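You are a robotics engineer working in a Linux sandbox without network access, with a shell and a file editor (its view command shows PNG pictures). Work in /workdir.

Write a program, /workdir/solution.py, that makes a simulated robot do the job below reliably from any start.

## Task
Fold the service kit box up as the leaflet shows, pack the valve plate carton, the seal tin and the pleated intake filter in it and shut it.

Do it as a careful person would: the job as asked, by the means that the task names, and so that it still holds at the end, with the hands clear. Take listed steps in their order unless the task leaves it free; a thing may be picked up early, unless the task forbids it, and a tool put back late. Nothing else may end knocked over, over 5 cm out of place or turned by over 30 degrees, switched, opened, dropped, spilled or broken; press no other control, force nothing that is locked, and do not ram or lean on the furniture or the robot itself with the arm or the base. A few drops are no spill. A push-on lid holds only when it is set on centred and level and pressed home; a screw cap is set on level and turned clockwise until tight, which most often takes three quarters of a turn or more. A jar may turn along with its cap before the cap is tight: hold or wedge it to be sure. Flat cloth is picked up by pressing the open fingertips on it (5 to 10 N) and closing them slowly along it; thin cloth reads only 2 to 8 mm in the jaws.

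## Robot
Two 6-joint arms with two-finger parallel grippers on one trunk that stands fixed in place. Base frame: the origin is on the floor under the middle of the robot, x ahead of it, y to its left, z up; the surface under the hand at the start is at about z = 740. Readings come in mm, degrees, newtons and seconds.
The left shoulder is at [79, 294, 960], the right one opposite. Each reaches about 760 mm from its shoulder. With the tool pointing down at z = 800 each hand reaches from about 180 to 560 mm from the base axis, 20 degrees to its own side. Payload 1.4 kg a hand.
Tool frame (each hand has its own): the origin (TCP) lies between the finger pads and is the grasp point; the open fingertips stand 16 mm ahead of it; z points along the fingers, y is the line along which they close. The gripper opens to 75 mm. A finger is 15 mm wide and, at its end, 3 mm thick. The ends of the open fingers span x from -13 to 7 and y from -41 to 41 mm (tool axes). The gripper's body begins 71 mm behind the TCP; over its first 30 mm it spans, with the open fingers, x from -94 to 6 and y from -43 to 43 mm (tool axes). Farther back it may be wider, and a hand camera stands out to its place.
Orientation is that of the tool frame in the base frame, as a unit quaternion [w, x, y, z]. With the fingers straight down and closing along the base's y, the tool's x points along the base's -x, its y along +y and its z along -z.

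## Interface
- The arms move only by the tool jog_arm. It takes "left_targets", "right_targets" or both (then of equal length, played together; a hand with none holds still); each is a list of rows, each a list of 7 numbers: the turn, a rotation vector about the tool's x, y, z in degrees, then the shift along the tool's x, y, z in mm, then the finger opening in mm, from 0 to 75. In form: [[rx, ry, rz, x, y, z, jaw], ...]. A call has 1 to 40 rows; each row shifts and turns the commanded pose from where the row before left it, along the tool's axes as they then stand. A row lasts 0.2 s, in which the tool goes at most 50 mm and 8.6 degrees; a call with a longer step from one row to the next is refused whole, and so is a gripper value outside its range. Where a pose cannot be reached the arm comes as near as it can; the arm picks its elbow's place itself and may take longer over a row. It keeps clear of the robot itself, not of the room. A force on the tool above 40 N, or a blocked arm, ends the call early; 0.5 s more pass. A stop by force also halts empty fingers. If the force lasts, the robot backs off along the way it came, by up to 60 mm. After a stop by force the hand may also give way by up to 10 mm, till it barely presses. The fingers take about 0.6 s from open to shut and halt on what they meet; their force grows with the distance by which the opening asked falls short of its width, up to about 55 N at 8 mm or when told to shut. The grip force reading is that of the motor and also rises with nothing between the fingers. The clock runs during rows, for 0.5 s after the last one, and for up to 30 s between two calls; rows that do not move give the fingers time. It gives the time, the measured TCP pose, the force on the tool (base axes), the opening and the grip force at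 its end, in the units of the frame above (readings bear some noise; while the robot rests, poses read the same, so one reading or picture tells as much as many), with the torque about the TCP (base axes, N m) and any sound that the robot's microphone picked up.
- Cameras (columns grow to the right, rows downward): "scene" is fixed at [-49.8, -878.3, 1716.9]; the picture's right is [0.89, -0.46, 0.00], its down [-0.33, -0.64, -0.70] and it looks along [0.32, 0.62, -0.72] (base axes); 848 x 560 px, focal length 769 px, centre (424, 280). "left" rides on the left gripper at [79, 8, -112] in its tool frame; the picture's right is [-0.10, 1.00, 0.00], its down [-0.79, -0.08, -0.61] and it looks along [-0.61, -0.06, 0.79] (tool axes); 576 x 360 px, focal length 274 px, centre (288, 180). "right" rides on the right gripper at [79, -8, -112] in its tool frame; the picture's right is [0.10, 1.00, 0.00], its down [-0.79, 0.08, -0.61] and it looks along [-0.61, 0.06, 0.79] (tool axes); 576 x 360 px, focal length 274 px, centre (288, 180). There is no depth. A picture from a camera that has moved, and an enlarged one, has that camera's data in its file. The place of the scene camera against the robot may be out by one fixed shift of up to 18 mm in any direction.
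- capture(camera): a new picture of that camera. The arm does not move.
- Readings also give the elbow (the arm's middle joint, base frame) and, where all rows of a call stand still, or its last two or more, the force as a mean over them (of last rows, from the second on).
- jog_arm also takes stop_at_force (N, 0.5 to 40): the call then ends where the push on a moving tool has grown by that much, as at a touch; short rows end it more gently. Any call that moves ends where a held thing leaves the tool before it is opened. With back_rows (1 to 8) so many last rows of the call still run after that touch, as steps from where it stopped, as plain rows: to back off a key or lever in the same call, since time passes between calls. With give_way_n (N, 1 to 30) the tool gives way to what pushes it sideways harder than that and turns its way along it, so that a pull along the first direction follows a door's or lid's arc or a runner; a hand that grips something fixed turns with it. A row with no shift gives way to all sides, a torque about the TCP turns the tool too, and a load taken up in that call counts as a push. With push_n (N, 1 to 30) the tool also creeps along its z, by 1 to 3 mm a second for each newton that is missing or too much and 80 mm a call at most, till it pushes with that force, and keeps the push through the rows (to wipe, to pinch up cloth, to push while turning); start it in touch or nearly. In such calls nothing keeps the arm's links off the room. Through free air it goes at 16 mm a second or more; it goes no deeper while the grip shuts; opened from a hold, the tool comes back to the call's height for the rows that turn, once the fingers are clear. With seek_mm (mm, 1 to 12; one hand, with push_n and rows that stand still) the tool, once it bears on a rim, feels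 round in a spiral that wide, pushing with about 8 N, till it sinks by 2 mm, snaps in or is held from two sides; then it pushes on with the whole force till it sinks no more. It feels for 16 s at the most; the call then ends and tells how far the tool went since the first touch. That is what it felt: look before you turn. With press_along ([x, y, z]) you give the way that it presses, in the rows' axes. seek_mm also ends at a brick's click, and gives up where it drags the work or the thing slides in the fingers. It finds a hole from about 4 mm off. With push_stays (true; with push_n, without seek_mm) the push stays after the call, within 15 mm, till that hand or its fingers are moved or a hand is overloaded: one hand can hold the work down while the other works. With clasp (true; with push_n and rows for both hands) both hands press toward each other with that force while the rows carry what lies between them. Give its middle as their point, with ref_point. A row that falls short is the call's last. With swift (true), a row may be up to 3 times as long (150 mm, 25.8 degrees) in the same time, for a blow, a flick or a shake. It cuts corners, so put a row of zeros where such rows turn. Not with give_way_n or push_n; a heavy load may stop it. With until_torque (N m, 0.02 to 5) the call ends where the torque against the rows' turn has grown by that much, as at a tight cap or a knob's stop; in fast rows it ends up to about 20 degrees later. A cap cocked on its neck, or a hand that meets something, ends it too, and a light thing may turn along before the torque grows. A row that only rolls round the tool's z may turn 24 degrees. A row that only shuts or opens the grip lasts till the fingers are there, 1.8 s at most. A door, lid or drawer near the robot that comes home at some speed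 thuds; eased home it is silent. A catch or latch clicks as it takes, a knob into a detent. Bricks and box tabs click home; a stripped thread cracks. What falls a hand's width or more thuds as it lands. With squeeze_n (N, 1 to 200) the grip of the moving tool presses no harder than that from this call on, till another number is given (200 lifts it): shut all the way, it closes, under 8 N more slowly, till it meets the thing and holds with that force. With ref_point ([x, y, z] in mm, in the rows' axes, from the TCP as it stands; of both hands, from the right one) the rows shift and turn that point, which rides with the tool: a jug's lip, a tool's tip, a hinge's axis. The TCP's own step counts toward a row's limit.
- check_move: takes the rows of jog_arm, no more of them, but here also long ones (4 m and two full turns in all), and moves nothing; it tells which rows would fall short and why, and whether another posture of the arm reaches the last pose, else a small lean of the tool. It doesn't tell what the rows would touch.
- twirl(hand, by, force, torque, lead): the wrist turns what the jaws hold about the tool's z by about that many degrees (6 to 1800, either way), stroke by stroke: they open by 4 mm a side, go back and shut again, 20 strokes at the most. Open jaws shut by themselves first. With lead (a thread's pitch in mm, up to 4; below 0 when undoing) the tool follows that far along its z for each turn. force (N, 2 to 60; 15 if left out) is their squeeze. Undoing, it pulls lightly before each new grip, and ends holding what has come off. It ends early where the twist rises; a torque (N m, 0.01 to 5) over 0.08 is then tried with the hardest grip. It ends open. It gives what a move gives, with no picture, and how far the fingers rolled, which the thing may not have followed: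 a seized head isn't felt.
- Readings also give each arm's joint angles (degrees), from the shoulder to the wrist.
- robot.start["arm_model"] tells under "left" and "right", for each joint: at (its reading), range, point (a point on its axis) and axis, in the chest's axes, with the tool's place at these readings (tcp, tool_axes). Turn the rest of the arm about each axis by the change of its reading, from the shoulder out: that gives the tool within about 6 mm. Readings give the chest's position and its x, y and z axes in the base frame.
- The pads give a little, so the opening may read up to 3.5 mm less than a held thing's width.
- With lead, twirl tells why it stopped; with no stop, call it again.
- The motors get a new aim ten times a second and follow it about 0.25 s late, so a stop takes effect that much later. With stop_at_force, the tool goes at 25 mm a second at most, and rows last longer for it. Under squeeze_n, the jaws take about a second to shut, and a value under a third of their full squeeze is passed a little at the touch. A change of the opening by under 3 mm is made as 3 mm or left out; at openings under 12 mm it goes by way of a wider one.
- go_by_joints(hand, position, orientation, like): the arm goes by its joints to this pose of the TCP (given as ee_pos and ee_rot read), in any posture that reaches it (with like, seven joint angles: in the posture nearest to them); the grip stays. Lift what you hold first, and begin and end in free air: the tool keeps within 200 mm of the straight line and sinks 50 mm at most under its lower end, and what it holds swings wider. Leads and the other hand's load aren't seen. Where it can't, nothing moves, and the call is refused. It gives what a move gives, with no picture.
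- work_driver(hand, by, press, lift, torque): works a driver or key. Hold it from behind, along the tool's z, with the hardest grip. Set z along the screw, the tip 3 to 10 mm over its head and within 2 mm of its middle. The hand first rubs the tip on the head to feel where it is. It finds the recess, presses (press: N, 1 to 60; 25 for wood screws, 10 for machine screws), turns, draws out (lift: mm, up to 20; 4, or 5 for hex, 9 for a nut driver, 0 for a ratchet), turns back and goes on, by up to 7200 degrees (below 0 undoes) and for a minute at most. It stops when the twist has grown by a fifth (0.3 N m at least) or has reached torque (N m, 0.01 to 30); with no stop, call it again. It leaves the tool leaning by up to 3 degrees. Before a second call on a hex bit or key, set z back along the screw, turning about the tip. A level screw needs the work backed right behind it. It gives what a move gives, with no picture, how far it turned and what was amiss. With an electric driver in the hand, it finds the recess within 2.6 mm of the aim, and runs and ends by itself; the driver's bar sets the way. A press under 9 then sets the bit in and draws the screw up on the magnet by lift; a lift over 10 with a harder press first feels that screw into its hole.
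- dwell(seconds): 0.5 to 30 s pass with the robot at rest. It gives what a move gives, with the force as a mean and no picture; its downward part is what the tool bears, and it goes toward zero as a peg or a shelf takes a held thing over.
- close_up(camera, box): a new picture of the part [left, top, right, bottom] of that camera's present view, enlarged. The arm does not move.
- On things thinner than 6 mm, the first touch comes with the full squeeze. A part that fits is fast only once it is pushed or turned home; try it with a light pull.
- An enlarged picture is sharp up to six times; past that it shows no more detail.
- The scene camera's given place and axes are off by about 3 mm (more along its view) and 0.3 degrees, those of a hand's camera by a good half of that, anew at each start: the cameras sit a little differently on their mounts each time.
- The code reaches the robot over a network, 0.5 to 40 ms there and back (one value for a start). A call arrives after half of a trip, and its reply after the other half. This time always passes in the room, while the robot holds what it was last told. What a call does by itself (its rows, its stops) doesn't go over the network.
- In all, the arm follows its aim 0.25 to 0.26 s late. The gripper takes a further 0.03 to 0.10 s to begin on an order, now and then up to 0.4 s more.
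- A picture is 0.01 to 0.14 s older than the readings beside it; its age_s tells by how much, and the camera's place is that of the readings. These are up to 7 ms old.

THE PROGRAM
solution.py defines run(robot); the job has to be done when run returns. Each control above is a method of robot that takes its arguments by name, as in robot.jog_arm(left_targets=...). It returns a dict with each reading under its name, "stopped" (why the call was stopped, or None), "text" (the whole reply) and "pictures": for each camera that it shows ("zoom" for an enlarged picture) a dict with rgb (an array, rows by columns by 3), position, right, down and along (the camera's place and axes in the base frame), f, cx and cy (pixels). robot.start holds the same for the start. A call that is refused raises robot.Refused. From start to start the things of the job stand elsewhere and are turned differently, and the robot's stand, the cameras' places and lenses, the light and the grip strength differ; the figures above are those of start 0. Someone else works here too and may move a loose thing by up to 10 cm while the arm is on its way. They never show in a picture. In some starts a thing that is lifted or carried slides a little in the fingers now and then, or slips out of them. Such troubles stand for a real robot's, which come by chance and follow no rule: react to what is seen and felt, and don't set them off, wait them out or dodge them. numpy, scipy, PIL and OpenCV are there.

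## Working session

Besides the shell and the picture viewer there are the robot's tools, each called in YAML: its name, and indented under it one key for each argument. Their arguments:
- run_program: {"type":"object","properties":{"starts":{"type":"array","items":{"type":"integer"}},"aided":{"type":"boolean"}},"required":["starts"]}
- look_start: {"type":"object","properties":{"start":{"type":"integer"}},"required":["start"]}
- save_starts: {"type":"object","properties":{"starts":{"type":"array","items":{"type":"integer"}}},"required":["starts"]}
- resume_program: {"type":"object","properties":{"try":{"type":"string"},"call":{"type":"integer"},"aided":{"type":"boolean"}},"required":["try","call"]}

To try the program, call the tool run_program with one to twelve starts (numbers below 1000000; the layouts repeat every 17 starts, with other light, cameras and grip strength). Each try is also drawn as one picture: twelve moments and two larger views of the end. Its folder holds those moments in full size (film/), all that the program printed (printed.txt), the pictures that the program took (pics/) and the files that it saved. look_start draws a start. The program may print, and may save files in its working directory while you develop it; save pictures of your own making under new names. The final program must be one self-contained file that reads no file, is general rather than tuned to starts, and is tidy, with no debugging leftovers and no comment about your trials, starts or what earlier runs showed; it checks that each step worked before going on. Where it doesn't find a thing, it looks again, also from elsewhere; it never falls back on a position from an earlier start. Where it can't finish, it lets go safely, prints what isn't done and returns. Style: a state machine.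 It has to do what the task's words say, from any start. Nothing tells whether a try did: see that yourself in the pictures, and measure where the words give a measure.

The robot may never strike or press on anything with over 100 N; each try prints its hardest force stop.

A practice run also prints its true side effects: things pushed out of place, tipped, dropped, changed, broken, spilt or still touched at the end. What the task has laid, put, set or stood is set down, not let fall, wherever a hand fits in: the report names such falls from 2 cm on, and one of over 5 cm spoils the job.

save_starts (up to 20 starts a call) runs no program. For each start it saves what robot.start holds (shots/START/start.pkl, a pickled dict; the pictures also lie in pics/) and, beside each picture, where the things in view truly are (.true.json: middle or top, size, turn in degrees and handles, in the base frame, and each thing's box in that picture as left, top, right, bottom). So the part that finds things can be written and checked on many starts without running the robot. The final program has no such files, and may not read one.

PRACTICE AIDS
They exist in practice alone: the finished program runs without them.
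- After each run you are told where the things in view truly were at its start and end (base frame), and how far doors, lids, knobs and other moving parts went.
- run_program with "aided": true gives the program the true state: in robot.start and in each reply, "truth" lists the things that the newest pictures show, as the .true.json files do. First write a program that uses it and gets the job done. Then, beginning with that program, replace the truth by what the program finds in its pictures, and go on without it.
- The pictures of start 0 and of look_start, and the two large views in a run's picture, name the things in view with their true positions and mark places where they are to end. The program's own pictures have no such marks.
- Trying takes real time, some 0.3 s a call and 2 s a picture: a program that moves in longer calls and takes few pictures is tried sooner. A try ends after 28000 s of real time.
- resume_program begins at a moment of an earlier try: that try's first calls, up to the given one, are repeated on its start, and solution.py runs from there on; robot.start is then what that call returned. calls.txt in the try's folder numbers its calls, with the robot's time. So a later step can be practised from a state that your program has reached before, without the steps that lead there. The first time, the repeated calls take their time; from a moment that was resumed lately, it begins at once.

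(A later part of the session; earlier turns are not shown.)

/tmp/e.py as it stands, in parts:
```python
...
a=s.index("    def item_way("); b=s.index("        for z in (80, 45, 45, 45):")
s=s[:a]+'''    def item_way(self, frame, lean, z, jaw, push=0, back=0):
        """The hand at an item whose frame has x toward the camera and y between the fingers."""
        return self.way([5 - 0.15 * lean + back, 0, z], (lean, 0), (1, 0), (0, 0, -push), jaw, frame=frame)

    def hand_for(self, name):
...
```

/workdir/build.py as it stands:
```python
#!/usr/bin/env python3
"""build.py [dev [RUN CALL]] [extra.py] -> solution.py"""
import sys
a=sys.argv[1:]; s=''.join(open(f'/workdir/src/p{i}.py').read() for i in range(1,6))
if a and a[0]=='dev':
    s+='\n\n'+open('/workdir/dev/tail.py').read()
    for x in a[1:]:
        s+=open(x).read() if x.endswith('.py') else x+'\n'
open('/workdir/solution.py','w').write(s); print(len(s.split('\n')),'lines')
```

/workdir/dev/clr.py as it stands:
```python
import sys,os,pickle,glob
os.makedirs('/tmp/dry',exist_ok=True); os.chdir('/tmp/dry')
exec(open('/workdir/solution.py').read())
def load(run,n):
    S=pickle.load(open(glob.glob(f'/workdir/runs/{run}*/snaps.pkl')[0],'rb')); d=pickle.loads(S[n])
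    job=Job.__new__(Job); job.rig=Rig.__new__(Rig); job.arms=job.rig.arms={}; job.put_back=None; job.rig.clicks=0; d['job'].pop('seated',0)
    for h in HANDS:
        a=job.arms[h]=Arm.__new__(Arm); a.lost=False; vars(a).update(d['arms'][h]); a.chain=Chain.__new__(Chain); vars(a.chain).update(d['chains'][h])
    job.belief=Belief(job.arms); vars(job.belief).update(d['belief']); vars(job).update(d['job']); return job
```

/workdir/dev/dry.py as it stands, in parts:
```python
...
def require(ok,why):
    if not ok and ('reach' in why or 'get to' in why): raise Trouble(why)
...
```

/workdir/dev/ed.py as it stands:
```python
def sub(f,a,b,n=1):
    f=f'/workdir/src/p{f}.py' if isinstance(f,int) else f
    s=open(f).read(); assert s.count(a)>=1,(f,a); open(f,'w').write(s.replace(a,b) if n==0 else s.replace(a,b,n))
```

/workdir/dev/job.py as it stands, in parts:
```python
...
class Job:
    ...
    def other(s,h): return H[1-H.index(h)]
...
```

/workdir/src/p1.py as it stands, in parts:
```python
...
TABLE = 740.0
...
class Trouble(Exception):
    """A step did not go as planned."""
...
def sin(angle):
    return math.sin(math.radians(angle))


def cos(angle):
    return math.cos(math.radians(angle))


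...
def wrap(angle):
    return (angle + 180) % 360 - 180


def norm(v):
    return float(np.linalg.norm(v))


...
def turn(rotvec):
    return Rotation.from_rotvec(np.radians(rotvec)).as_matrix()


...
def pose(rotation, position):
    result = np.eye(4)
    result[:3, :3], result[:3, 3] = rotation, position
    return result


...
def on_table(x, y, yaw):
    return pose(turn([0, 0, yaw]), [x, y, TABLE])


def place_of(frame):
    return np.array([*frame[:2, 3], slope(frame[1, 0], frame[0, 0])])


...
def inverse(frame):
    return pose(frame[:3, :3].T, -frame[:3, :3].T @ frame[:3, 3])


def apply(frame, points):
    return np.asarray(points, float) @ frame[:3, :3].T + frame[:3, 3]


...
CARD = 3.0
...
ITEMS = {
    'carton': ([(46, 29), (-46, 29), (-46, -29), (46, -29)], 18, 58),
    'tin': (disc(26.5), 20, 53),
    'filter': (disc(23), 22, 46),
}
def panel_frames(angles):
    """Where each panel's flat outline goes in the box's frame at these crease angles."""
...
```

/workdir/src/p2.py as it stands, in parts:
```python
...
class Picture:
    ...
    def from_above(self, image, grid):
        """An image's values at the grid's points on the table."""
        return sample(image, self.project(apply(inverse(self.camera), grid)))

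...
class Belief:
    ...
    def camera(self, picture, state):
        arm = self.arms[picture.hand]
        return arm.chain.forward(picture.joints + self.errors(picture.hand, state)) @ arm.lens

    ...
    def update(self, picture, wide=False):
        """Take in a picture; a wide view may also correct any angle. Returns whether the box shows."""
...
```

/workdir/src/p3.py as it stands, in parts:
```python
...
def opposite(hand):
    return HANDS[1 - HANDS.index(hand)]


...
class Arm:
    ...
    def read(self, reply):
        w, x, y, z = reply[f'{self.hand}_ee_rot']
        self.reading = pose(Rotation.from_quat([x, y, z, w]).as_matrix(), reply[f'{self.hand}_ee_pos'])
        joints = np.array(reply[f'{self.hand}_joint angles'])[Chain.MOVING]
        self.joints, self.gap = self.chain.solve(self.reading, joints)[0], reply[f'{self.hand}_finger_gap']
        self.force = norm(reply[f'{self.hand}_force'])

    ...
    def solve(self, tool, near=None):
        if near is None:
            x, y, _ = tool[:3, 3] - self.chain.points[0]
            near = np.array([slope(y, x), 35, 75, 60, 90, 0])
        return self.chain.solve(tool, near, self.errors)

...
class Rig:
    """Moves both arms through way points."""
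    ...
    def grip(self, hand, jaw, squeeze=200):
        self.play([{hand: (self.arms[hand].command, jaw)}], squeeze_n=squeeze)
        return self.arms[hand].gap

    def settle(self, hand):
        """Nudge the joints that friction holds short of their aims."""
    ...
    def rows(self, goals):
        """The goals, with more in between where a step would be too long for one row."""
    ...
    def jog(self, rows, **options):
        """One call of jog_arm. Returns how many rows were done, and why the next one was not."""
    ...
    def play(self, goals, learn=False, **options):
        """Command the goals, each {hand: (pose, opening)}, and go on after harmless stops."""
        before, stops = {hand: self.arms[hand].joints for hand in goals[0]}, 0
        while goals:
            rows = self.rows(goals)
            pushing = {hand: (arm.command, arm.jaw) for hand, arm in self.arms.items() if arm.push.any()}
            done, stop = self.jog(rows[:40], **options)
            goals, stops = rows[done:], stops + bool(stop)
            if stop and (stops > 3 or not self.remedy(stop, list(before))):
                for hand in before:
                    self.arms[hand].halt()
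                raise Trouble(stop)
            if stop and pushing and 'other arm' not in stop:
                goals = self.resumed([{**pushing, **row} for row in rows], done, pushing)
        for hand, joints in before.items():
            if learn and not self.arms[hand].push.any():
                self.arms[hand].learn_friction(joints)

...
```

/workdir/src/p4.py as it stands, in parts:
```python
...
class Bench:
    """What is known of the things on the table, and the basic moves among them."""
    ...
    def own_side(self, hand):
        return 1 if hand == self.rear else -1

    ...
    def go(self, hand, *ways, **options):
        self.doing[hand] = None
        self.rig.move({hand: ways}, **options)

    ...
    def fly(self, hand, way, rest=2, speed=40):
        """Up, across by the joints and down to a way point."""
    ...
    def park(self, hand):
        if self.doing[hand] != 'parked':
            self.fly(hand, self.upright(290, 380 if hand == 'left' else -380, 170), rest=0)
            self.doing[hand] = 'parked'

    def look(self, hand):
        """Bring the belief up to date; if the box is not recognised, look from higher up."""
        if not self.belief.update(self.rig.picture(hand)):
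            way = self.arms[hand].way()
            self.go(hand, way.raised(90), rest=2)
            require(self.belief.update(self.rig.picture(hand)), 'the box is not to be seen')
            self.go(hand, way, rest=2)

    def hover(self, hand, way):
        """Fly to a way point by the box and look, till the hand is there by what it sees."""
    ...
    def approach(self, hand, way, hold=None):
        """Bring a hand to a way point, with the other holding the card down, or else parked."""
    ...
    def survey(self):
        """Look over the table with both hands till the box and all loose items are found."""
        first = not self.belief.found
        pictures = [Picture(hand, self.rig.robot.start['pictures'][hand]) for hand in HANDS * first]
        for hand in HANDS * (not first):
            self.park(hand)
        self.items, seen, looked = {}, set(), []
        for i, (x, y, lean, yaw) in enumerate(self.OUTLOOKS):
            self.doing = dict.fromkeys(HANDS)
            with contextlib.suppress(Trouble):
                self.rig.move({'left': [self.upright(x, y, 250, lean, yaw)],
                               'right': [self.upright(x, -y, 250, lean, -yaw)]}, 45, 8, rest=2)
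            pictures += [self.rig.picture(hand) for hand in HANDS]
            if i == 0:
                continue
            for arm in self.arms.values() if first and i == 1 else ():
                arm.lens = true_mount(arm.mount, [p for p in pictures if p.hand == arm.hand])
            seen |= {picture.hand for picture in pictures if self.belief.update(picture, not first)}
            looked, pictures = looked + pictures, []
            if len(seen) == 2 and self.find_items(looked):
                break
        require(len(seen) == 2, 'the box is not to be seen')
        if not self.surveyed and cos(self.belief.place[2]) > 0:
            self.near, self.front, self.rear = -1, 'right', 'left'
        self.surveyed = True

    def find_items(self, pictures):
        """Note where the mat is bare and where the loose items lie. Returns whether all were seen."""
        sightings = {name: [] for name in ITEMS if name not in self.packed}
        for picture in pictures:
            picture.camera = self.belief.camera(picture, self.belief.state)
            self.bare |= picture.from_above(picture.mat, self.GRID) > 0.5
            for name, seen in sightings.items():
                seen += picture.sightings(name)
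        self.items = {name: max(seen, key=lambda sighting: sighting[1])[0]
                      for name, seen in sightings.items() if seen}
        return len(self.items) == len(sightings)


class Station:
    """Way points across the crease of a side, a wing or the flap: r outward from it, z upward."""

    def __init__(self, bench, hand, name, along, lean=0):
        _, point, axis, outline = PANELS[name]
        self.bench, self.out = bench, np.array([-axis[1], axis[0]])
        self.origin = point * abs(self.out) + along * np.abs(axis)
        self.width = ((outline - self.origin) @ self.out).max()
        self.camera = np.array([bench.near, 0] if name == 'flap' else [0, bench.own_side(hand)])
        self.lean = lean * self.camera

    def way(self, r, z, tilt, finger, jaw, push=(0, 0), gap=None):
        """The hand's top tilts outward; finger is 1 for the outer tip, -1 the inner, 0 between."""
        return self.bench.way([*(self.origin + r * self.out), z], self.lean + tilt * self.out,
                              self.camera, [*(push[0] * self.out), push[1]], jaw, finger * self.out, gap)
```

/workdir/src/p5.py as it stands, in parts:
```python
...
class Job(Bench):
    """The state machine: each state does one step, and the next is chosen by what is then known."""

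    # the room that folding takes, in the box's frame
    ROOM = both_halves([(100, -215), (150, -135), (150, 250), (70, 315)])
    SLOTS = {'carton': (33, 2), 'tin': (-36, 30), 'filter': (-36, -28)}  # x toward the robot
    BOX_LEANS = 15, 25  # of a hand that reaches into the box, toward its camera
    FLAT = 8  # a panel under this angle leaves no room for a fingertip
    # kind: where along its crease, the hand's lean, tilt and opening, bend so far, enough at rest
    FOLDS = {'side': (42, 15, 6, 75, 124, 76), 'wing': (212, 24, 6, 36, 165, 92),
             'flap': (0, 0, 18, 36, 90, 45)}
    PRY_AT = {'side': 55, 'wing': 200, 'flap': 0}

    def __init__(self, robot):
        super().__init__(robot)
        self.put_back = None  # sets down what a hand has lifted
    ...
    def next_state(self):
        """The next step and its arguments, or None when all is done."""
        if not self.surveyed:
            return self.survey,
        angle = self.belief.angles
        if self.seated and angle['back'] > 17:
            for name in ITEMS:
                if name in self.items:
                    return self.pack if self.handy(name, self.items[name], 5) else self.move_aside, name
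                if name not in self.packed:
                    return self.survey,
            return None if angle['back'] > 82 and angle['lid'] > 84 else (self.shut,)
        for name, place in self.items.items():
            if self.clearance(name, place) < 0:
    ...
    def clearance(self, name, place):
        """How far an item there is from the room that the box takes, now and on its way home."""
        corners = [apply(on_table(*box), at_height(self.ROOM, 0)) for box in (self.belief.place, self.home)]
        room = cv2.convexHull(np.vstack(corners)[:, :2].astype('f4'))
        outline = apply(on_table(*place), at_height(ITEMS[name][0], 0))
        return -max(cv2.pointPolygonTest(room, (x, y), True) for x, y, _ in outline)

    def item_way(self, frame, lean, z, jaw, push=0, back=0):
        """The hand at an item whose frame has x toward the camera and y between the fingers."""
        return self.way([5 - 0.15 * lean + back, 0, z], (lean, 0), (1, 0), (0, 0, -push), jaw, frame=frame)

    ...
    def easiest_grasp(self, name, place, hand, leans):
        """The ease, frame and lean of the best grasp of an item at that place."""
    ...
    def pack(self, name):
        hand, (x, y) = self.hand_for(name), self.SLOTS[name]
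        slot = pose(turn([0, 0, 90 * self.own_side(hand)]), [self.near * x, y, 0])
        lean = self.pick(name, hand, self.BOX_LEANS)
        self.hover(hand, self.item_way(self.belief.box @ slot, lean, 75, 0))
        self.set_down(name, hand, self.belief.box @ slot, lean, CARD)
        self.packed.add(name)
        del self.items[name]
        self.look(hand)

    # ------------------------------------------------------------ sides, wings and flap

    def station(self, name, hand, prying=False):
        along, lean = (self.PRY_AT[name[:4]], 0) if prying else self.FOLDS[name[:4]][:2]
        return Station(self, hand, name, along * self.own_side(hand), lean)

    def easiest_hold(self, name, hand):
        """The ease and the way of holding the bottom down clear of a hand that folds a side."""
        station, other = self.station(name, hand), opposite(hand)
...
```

View /tmp/m.png

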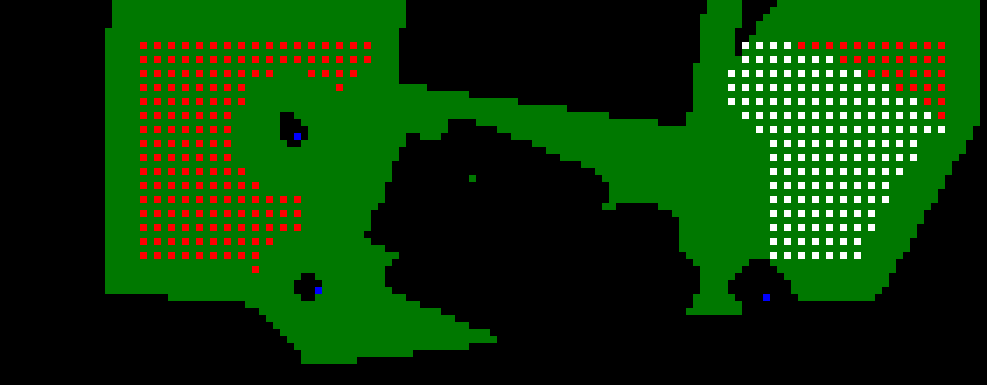

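```bash
cd /workdir && cat > /tmp/q.py <<'EOF'
exec(open('/workdir/dev/clr.py').read())
np.set_printoptions(precision=1,suppress=True,linewidth=170)
j=load('097_start3',6); a=j.arms['right']; print(a.errors)
for place in ((597,-261,130),(630,-260,0),(590,-300,0),(550,-340,0),(609,-258,99)):
  for lean in (15,25,38,-25):
    e,f,l=j.easiest_grasp('carton',np.array(place),'right',[lean]); print(place,lean,round(e,1),place_of(f)[2].round(),*[a.solve(j.item_way(f,l,z,75).tool)[0] for z in(4,70)])
j=load('097_start7',6); a=j.arms['right']
for place in ((273,-383,41),(330,-400,0),(400,-420,0)):
  for lean in (15,25,38,-25):
    e,f,l=j.easiest_grasp('carton',np.array(place),'right',[lean]); print(place,lean,round(e,1),place_of(f)[2].round(),*[a.solve(j.item_way(f,l,z,75).tool)[0] for z in(4,70)])
j=load('097_start3',35); print(j.items); 
EOF
python /tmp/q.py; grep "^==" runs/097_start3/log.txt | cut -c1-120 | head -5
```

```text
[-0.5 -0.2  0.6  2.9 -0.5  0.9]
(597, -261, 130) 15 -2.7 130.0 [  5.3  73.3  37.5  57.2 102.7  52.9] [  5.3  73.3  22.4  72.2 102.7  52.9]
(597, -261, 130) 25 24.7 130.0 [  8.1  64.6  56.1  42.  111.4  54.1] [  8.1  60.   49.7  53.1 111.4  54.1]
(597, -261, 130) 38 25 130.0 [ 11.9  59.   71.   26.2 123.2  54.4] [ 11.9  52.7  67.1  36.5 123.2  54.4]
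(597, -261, 130) -25 -2.0 -50.0 [  15.1   60.9   72.5   32.   112.9 -118. ] [  15.1   53.7   70.1   41.6  112.9 -118. ]
(630, -260, 0) 15 -39.6 180.0 [ 4.6 89.7  4.8 66.5 91.5  3. ] [ 4.6 83.9  2.  74.5 91.5  3. ]
(630, -260, 0) 25 23.3 180.0 [ 4.8 65.9 54.5 31.4 92.3  3. ] [ 4.8 61.3 48.3 42.2 92.3  3. ]
(630, -260, 0) 38 25 180.0 [ 5.2 55.6 80.6  2.6 93.3  2.7] [ 5.2 48.3 77.8 12.7 93.3  2.7]
(630, -260, 0) -25 -166.5 180.0 [ 3.9 93.6  2.  88.  89.   2.4] [ 3.9 87.5  2.  88.  89.   2.4]
(590, -300, 0) 15 20.9 180.0 [ 0.5 65.7 53.1 42.9 90.5 -0.9] [ 0.5 61.6 45.9 54.3 90.5 -0.9]
(590, -300, 0) 25 25 180.0 [ 0.5 55.3 75.6 20.9 90.5 -0.9] [ 0.5 49.1 71.1 31.5 90.5 -0.9]
(590, -300, 0) 38 25 180.0 [ 0.5 48.1 95.8 -5.2 90.5 -0.9] [ 0.5 39.8 93.2  5.8 90.5 -0.9]
(590, -300, 0) -25 -137.3 180.0 [ 0.5 93.9  2.  88.  90.4 -0.9] [ 0.5 87.4  2.  88.  90.4 -0.9]
(550, -340, 0) 15 25 180.0 [-4.2 55.5 73.2 33.1 89.2 -5.5] [-4.2 49.7 68.1 44.  89.2 -5.5]
(550, -340, 0) 25 25 180.0 [-4.5 47.7 90.3 13.8 88.3 -5.5] [-4.5 40.5 86.4 24.9 88.3 -5.5]
(550, -340, 0) 38 25 180.0 [ -5.   42.2 107.9 -11.2  87.1  -5.3] [ -5.   32.8 105.2   0.8  87.1  -5.3]
(550, -340, 0) -25 -116.8 180.0 [-3.3 94.2  2.  88.  92.1 -4.6] [-3.3 87.2  2.  88.  92.1 -4.6]
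(609, -258, 99) 15 -20.6 99.0 [  5.7  81.   22.   71.8 105.4  85. ] [  5.6  72.8  24.2  77.1 105.4  84.9]
(609, -258, 99) 25 -34.8 99.0 [  8.9  91.1   2.   82.2 115.4  88.1] [  8.9  74.3  22.   78.3 115.4  88. ]
(609, -258, 99) 38 -45.0 99.0 [ 12.9  90.    7.3  80.7 128.3  92.7] [ 12.8  85.4   2.1  88.  128.4  92.2]
(609, -258, 99) -25 -45.7 -81.0 [ 16.1  95.2   2.   81.1 115.3 -84.5] [ 16.1  88.1   2.   87.9 115.3 -84.7]
(273, -383, 41) 15 -0.1 -139.0 [-22.7  13.2 148.3  13.2  77.9 -62.1] [-22.7  -0.8 142.4  33.1  77.9 -62.1]
(273, -383, 41) 25 -0.2 -139.0 [-30.2  12.  151.7   9.2  67.7 -68.6] [-30.2  -3.2 145.8  30.4  67.7 -68.6]
(273, -383, 41) 38 2.7 -139.0 [-40.5  14.7 153.8   6.5  53.8 -78.5] [-40.5  -2.2 148.7  28.5  53.8 -78.5]
(273, -383, 41) -25 25 -139.0 [ -2.1  37.1 123.5  39.5 108.2 -39.5] [ -2.1  25.6 121.5  53.  108.2 -39.5]
(330, -400, 0) 15 12.4 180.0 [-20.6  20.9 137.1   9.3  86.1 -19.1] [-20.6   9.1 132.1  26.2  86.1 -19.1]
(330, -400, 0) 25 3.1 180.0 [-23.1  16.6 147.1  -5.5  81.7 -20.3] [-23.1   2.2 142.   14.   81.7 -20.3]
(330, -400, 0) 38 -14.6 180.0 [-27.1  16.  159.1 -28.5  74.9 -21.1] [-27.1  -4.2 154.5  -3.7  74.9 -21.1]
(330, -400, 0) -25 11.0 180.0 [-14.6  52.5  92.1  61.1  97.6 -12.4] [-14.6  44.   90.2  71.4  97.6 -12.4]
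(400, -420, 0) 15 25 180.0 [-19.6  32.  118.1  17.2  86.3 -18.1] [-19.6  22.8 113.6  30.8  86.3 -18.1]
(400, -420, 0) 25 25 180.0 [-21.5  27.2 129.2   1.5  82.4 -18.8] [-21.5  16.3 125.   16.7  82.4 -18.8]
(400, -420, 0) 38 16.2 180.0 [-24.3  25.  142.1 -21.1  76.6 -18.7] [-24.3  10.6 138.7  -3.3  76.6 -18.7]
(400, -420, 0) -25 -51.5 180.0 [-14.8  67.6  60.7  77.3  97.6 -12.6] [-14.8  60.9  58.2  86.5  97.6 -12.6]
{'carton': array([ 609.5, -258. ,   99. ]), 'tin': array([477. , 262.1,   0. ]), 'filter': array([417.3, 340.7,   0. ])}
== 0 t=0 survey
== 6 t=4 move_aside carton items [('carton', '597,-261,130'), ('tin', '477,262,0'), ('filter', '417,341,0')]
== 35 t=44 pry side+ right
== 55 t=74 fold side+ right
== 90 t=135 drag side+ left
```

```bash
cd /workdir && python - <<'EOF'
exec(open('dev/ed.py').read())
sub(3,"""            done, stop = self.jog(rows[:40], **options)
""","""            hard = any(norm(self.arms[hand].push) > 9 for hand in before)
            done, stop = self.jog(rows[:4 if hard else 40], **options)  # a long, hard push reads as a block
""")
s=open('src/p5.py').read()
a=s.index("    def item_way(self"); b=s.index("    # ------------------------------------------------------------ sides, wings and flap")
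s=s[:a]+'''    def item_way(self, place, lean, z, jaw, push=0, back=0):
        """The hand at an item's place, with its camera toward the place's x."""
        frame = self.lid_motion @ on_table(*place) if self.on_lid(place) else on_table(*place)
        spot = [5 - 0.15 * lean + back * sin(lean), 0, z]
        return self.way(spot, (lean, 0), (1, 0), (0, 0, -push), jaw, frame=frame)

    def hand_for(self, name):
        return 'left' if self.items[name][1] > 0 else 'right'

    def easiest_grasp(self, name, place, hand, leans, any_turn=False):
        """The ease, turned place and lean of the best grasp of an item at that place."""
        others = [other[:2] for key, other in self.items.items() if key != name]
        grasps = []
        for yaw in (0, 180, *(range(10, 360, 20) if any_turn or name != 'carton' else ())):
            turned = place + [0, 0, yaw]
            fingers = apply(on_table(*turned), [(-8, 43, 0), (-8, -43, 0)])[:, :2]
            room = min([norm(finger - other) - 35 for finger in fingers for other in others] + [25])
            for lean in leans:
                ways = [self.item_way(turned, lean, z, 75, back=back) for z, back in ((4, 0), (70, 0), (80, 55))]
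                grasps.append((min(self.arms[hand].ease(*ways), room), turned, lean))
        return max(grasps, key=lambda grasp: grasp[0] - abs(grasp[2] - 15) / 3)

    def handy(self, name, place, least):
        """Whether an item there can be taken in a grasp that also fits into the box."""
        return self.easiest_grasp(name, place, self.hand_for(name), self.BOX_LEANS)[0] > least

    def sight(self, name, hand, place, lean, z):
        """Look at an item from just above a grasp, and note where it is."""
        self.fly(hand, self.item_way(place, lean, z, 75, back=z - 25))
        picture = self.rig.picture(hand)
        self.belief.update(picture)
        seen = [found for found, _ in self.sightings(picture, name) if norm((found - place)[:2]) < 150]
        require(seen, f'the {name} is not where it was')
        self.items[name] = seen[0]

    def inspect(self, name):
        """Look at an item from close by. Returns the hand that does."""
        hand = self.hand_for(name)
        self.park(opposite(hand))
        self.sight(name, hand, *self.easiest_grasp(name, self.items[name], hand, self.LEANS, True)[1:], 80)
        return hand

    def pick(self, name, hand, leans):
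        """Take an item up. Returns the hand's lean."""
        _, place, lean = self.easiest_grasp(name, self.items[name], hand, leans)
        for _ in range(3):
            self.sight(name, hand, place, lean, 45)
            error = self.items[name] - place
            error[2] = wrap(2 * error[2]) / 2 * (name == 'carton')
            place = place + error
            if norm(error[:2]) > 25 or abs(error[2]) > 15:
                _, place, lean = self.easiest_grasp(name, place, hand, leans)
            elif norm(error[:2]) < 10:
                break
        self.go(hand, self.item_way(place, lean, 32, 75), rest=2)
        self.rig.settle(hand)
        self.go(hand, self.item_way(place, lean, 4, 75), speed=10, rest=1)
        gap = self.rig.grip(hand, 0, 15)
        require(abs(gap - ITEMS[name][2] + 2) < 6, f'the fingers missed the {name}')
        self.put_back = lambda: self.set_down(name, hand, place, lean)
        return lean

    def set_down(self, name, hand, place, lean):
        """Carry the item to a place on the table or in the box, lower it and let go."""
        arm, width, boxed = self.arms[hand], ITEMS[name][2], self.in_box(place)

        def way(z, jaw=0, push=0):
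            return self.item_way(place, lean, z + CARD * boxed, jaw, push)

        require(arm.gap > width - 8, f'the {name} has slipped out')
        self.fly(hand, way(59 if boxed else 25), speed=28)
        self.rig.settle(hand)
        self.go(hand, way(12), speed=9)
        self.go(hand, way(2, push=3), speed=4, rest=1)
        require(arm.gap > width - 8, f'the {name} has slipped out')
        require(arm.spot[2] < way(28).spot[2], f'the {name} rests on something')
        self.put_back, jaw = None, arm.gap + 11
        self.rig.grip(hand, jaw)
        self.go(hand, way(30, jaw), way(72, jaw), speed=15)
        self.go(hand, way(88, 75), rest=2)

    def free_places(self, name):
        """The nearest places on the bare mat that are clear of the box's room and the other items."""
        bare = cv2.morphologyEx(self.bare.astype('u1'), cv2.MORPH_CLOSE, np.ones((9, 9)))
        margin = 10 * cv2.distanceTransform(np.pad(bare, 1), cv2.DIST_L2, 3)[1:-1, 1:-1]
        others = [other[:2] for key, other in self.items.items() if key != name]
        places = [np.array([x, y, 0]) for x, y, _ in self.GRID[::2, ::2][margin[::2, ::2] >= 55] if x < 540]
        places = [place for place in places if self.clearance(name, place) > 18
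                  and all(norm(other - place[:2]) > 90 for other in others)]
        return sorted(places, key=lambda place: norm((place - self.items[name])[:2]))[:50]

    def move_aside(self, name):
        """Move an item to a handy place outside the room that the folding takes."""
        hand = self.inspect(name)
        ease = {lean: self.easiest_grasp(name, self.items[name], hand, [lean])[0] for lean in self.LEANS}
        leans = sorted(self.LEANS, key=lambda lean: -min(ease[lean], 10))
        for lean, place in itertools.product(leans, self.free_places(name)):
            ease, place, _ = self.easiest_grasp(name, place, hand, [lean])
            if ease > 8 and self.handy(name, place, 12):
                self.pick(name, hand, [lean])
                self.set_down(name, hand, place, lean)
                self.items[name] = place
                return
        raise Trouble(f'there is no free place for the {name}')

    def pack(self, name):
        hand, (x, y) = self.inspect(name), self.SLOTS[name]
        slot = pose(turn([0, 0, 90 * self.own_side(hand)]), [self.near * x, y, 0])
        lean = self.pick(name, hand, self.BOX_LEANS)
        self.hover(hand, self.item_way(place_of(self.belief.box @ slot), lean, 75, 0))
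        self.set_down(name, hand, place_of(self.belief.box @ slot), lean)
        self.packed.add(name)
        del self.items[name]
        self.look(hand)

'''+s[b:]
open('src/p5.py','w').write(s)
sub(5,"""    BOX_LEANS = 15, 25  # of a hand that reaches into the box, toward its camera
""","""    LEANS = 15, 25, 0, -12, -25, 38  # of a hand that takes an item, toward its camera
    BOX_LEANS = LEANS[:2]  # those that fit into the box
""")
sub(5,"if self.seated and angle['back'] > 17:","if self.packed or self.seated and angle['back'] > 17:")
s=open('src/p4.py').read()
a=s.index("    def find_items(self"); b=s.index("class Station:")
s=s[:a]+'''    def in_box(self, place):
        x, y, _ = apply(inverse(self.belief.box), [*place[:2], TABLE])
        return abs(x) < 85 and abs(y) < 70

    def on_lid(self, place):
        """Whether a place is on the lid or back wall; such places are given as if those lay flat."""
        x, y, _ = apply(inverse(self.belief.box), [*place[:2], TABLE])
        return abs(x) < 85 and 70 <= y < 252

    @property
    def lid_motion(self):
        box = self.belief.box
        return box @ panel_frames(self.belief.angles)['back'] @ pose(np.eye(3), [0, 0, CARD]) @ inverse(box)

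    def sightings(self, picture, name):
        camera, picture.camera = picture.camera, inverse(self.lid_motion) @ picture.camera
        raised = [seen for seen in picture.sightings(name) if self.on_lid(seen[0])]
        picture.camera = camera
        return raised or [seen for seen in picture.sightings(name) if not self.on_lid(seen[0])]

    def find_items(self, pictures):
        """Note where the mat is bare and where the loose items lie. Returns whether all were seen."""
        sightings = {name: [] for name in ITEMS if name not in self.packed}
        for picture in pictures:
            picture.camera = self.belief.camera(picture, self.belief.state)
            self.bare |= picture.from_above(picture.mat, self.GRID) > 0.5
            for name, seen in sightings.items():
                seen += self.sightings(picture, name)
        self.items = {name: max(seen, key=lambda sighting: sighting[1])[0]
                      for name, seen in sightings.items() if seen}
        return len(self.items) == len(sightings)


'''+s[b:]
open('src/p4.py','w').write(s)
sub(4,"""        require(len(seen) == 2, 'the box is not to be seen')
        if not self.surveyed and cos(self.belief.place[2]) > 0:
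            self.near, self.front, self.rear = -1, 'right', 'left'
        self.surveyed = True
""","""        require(len(seen) == 2, 'the box is not to be seen')
        if not self.surveyed and cos(self.belief.place[2]) > 0:
            self.near, self.front, self.rear = -1, 'right', 'left'
        self.surveyed = True
        if len(self.items) + len(self.packed) < len(ITEMS):
            self.approach(self.rear, self.way([20 * self.near, 20, 150], jaw=75))
            looked.append(self.rig.picture(self.rear))
            self.belief.update(looked[-1])
            self.find_items(looked)
""")
sub(5,"""        if self.packed or self.seated and angle['back'] > 17:
            for name in ITEMS:
                if name in self.items:
                    return self.pack if self.handy(name, self.items[name], 5) else self.move_aside, name
                if name not in self.packed:
                    return self.survey,
""","""        if self.packed or self.seated and angle['back'] > 17:
            for name in ITEMS:
                if name in self.items:
                    if self.in_box(self.items[name]):
                        return self.note_packed, name
                    return self.pack if self.handy(name, self.items[name], 5) else self.move_aside, name
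                if name not in self.packed:
                    return self.survey,
""")
sub(5,"""        self.packed.add(name)
        del self.items[name]
        self.look(hand)
""","""        self.note_packed(name)
        self.look(hand)

    def note_packed(self, name):
        self.packed.add(name)
        del self.items[name]
""")
EOF
grep -n "sight" dev/dry.py | cut -c1-80; python build.py dev; (timeout 550 python dev/dry.py 3,7,16,14 2>&1 | tail -12)
```

```text
45:def sight(s,name):
49:Belief.update=upd; Picture.sightings=sight; true_mount=lambda m,p:m; Job.next
1939 lines
== 3 end: calls 477 clock 721.9000000000199 states 28
   ['move_aside carton', 'pry side+ right', 'drag side+ right', 'pry side- right', 'drag side- right']
   turn_ear front 1: l J6 1 ; shut: r J4 1
== 7 end: calls 469 clock 717.7000000000191 states 27
   ['move_aside carton', 'pry side- right', 'drag side- right', 'pry side+ right']
   shut: r J4 1
== 16 end: calls 464 clock 710.4000000000185 states 27
   ['pry side+ right', 'drag side+ right', 'pry side- right', 'drag side- right']
   turn_ear front 1: l J6 1 ; shut: r J4 1
== 14 end: calls 464 clock 707.8000000000176 states 27
   ['pry side+ right', 'drag side+ right', 'pry side- right', 'drag side- right']
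   turn_ear front 1: l J6 1 ; shut: r J4 1
```

```bash
cd /workdir && cp -r src bak/src_098
python build.py dev "STOP=lambda j,name: len(Dev.troubles)>5 or Dev.states>46"
```

```text
1940 lines
```

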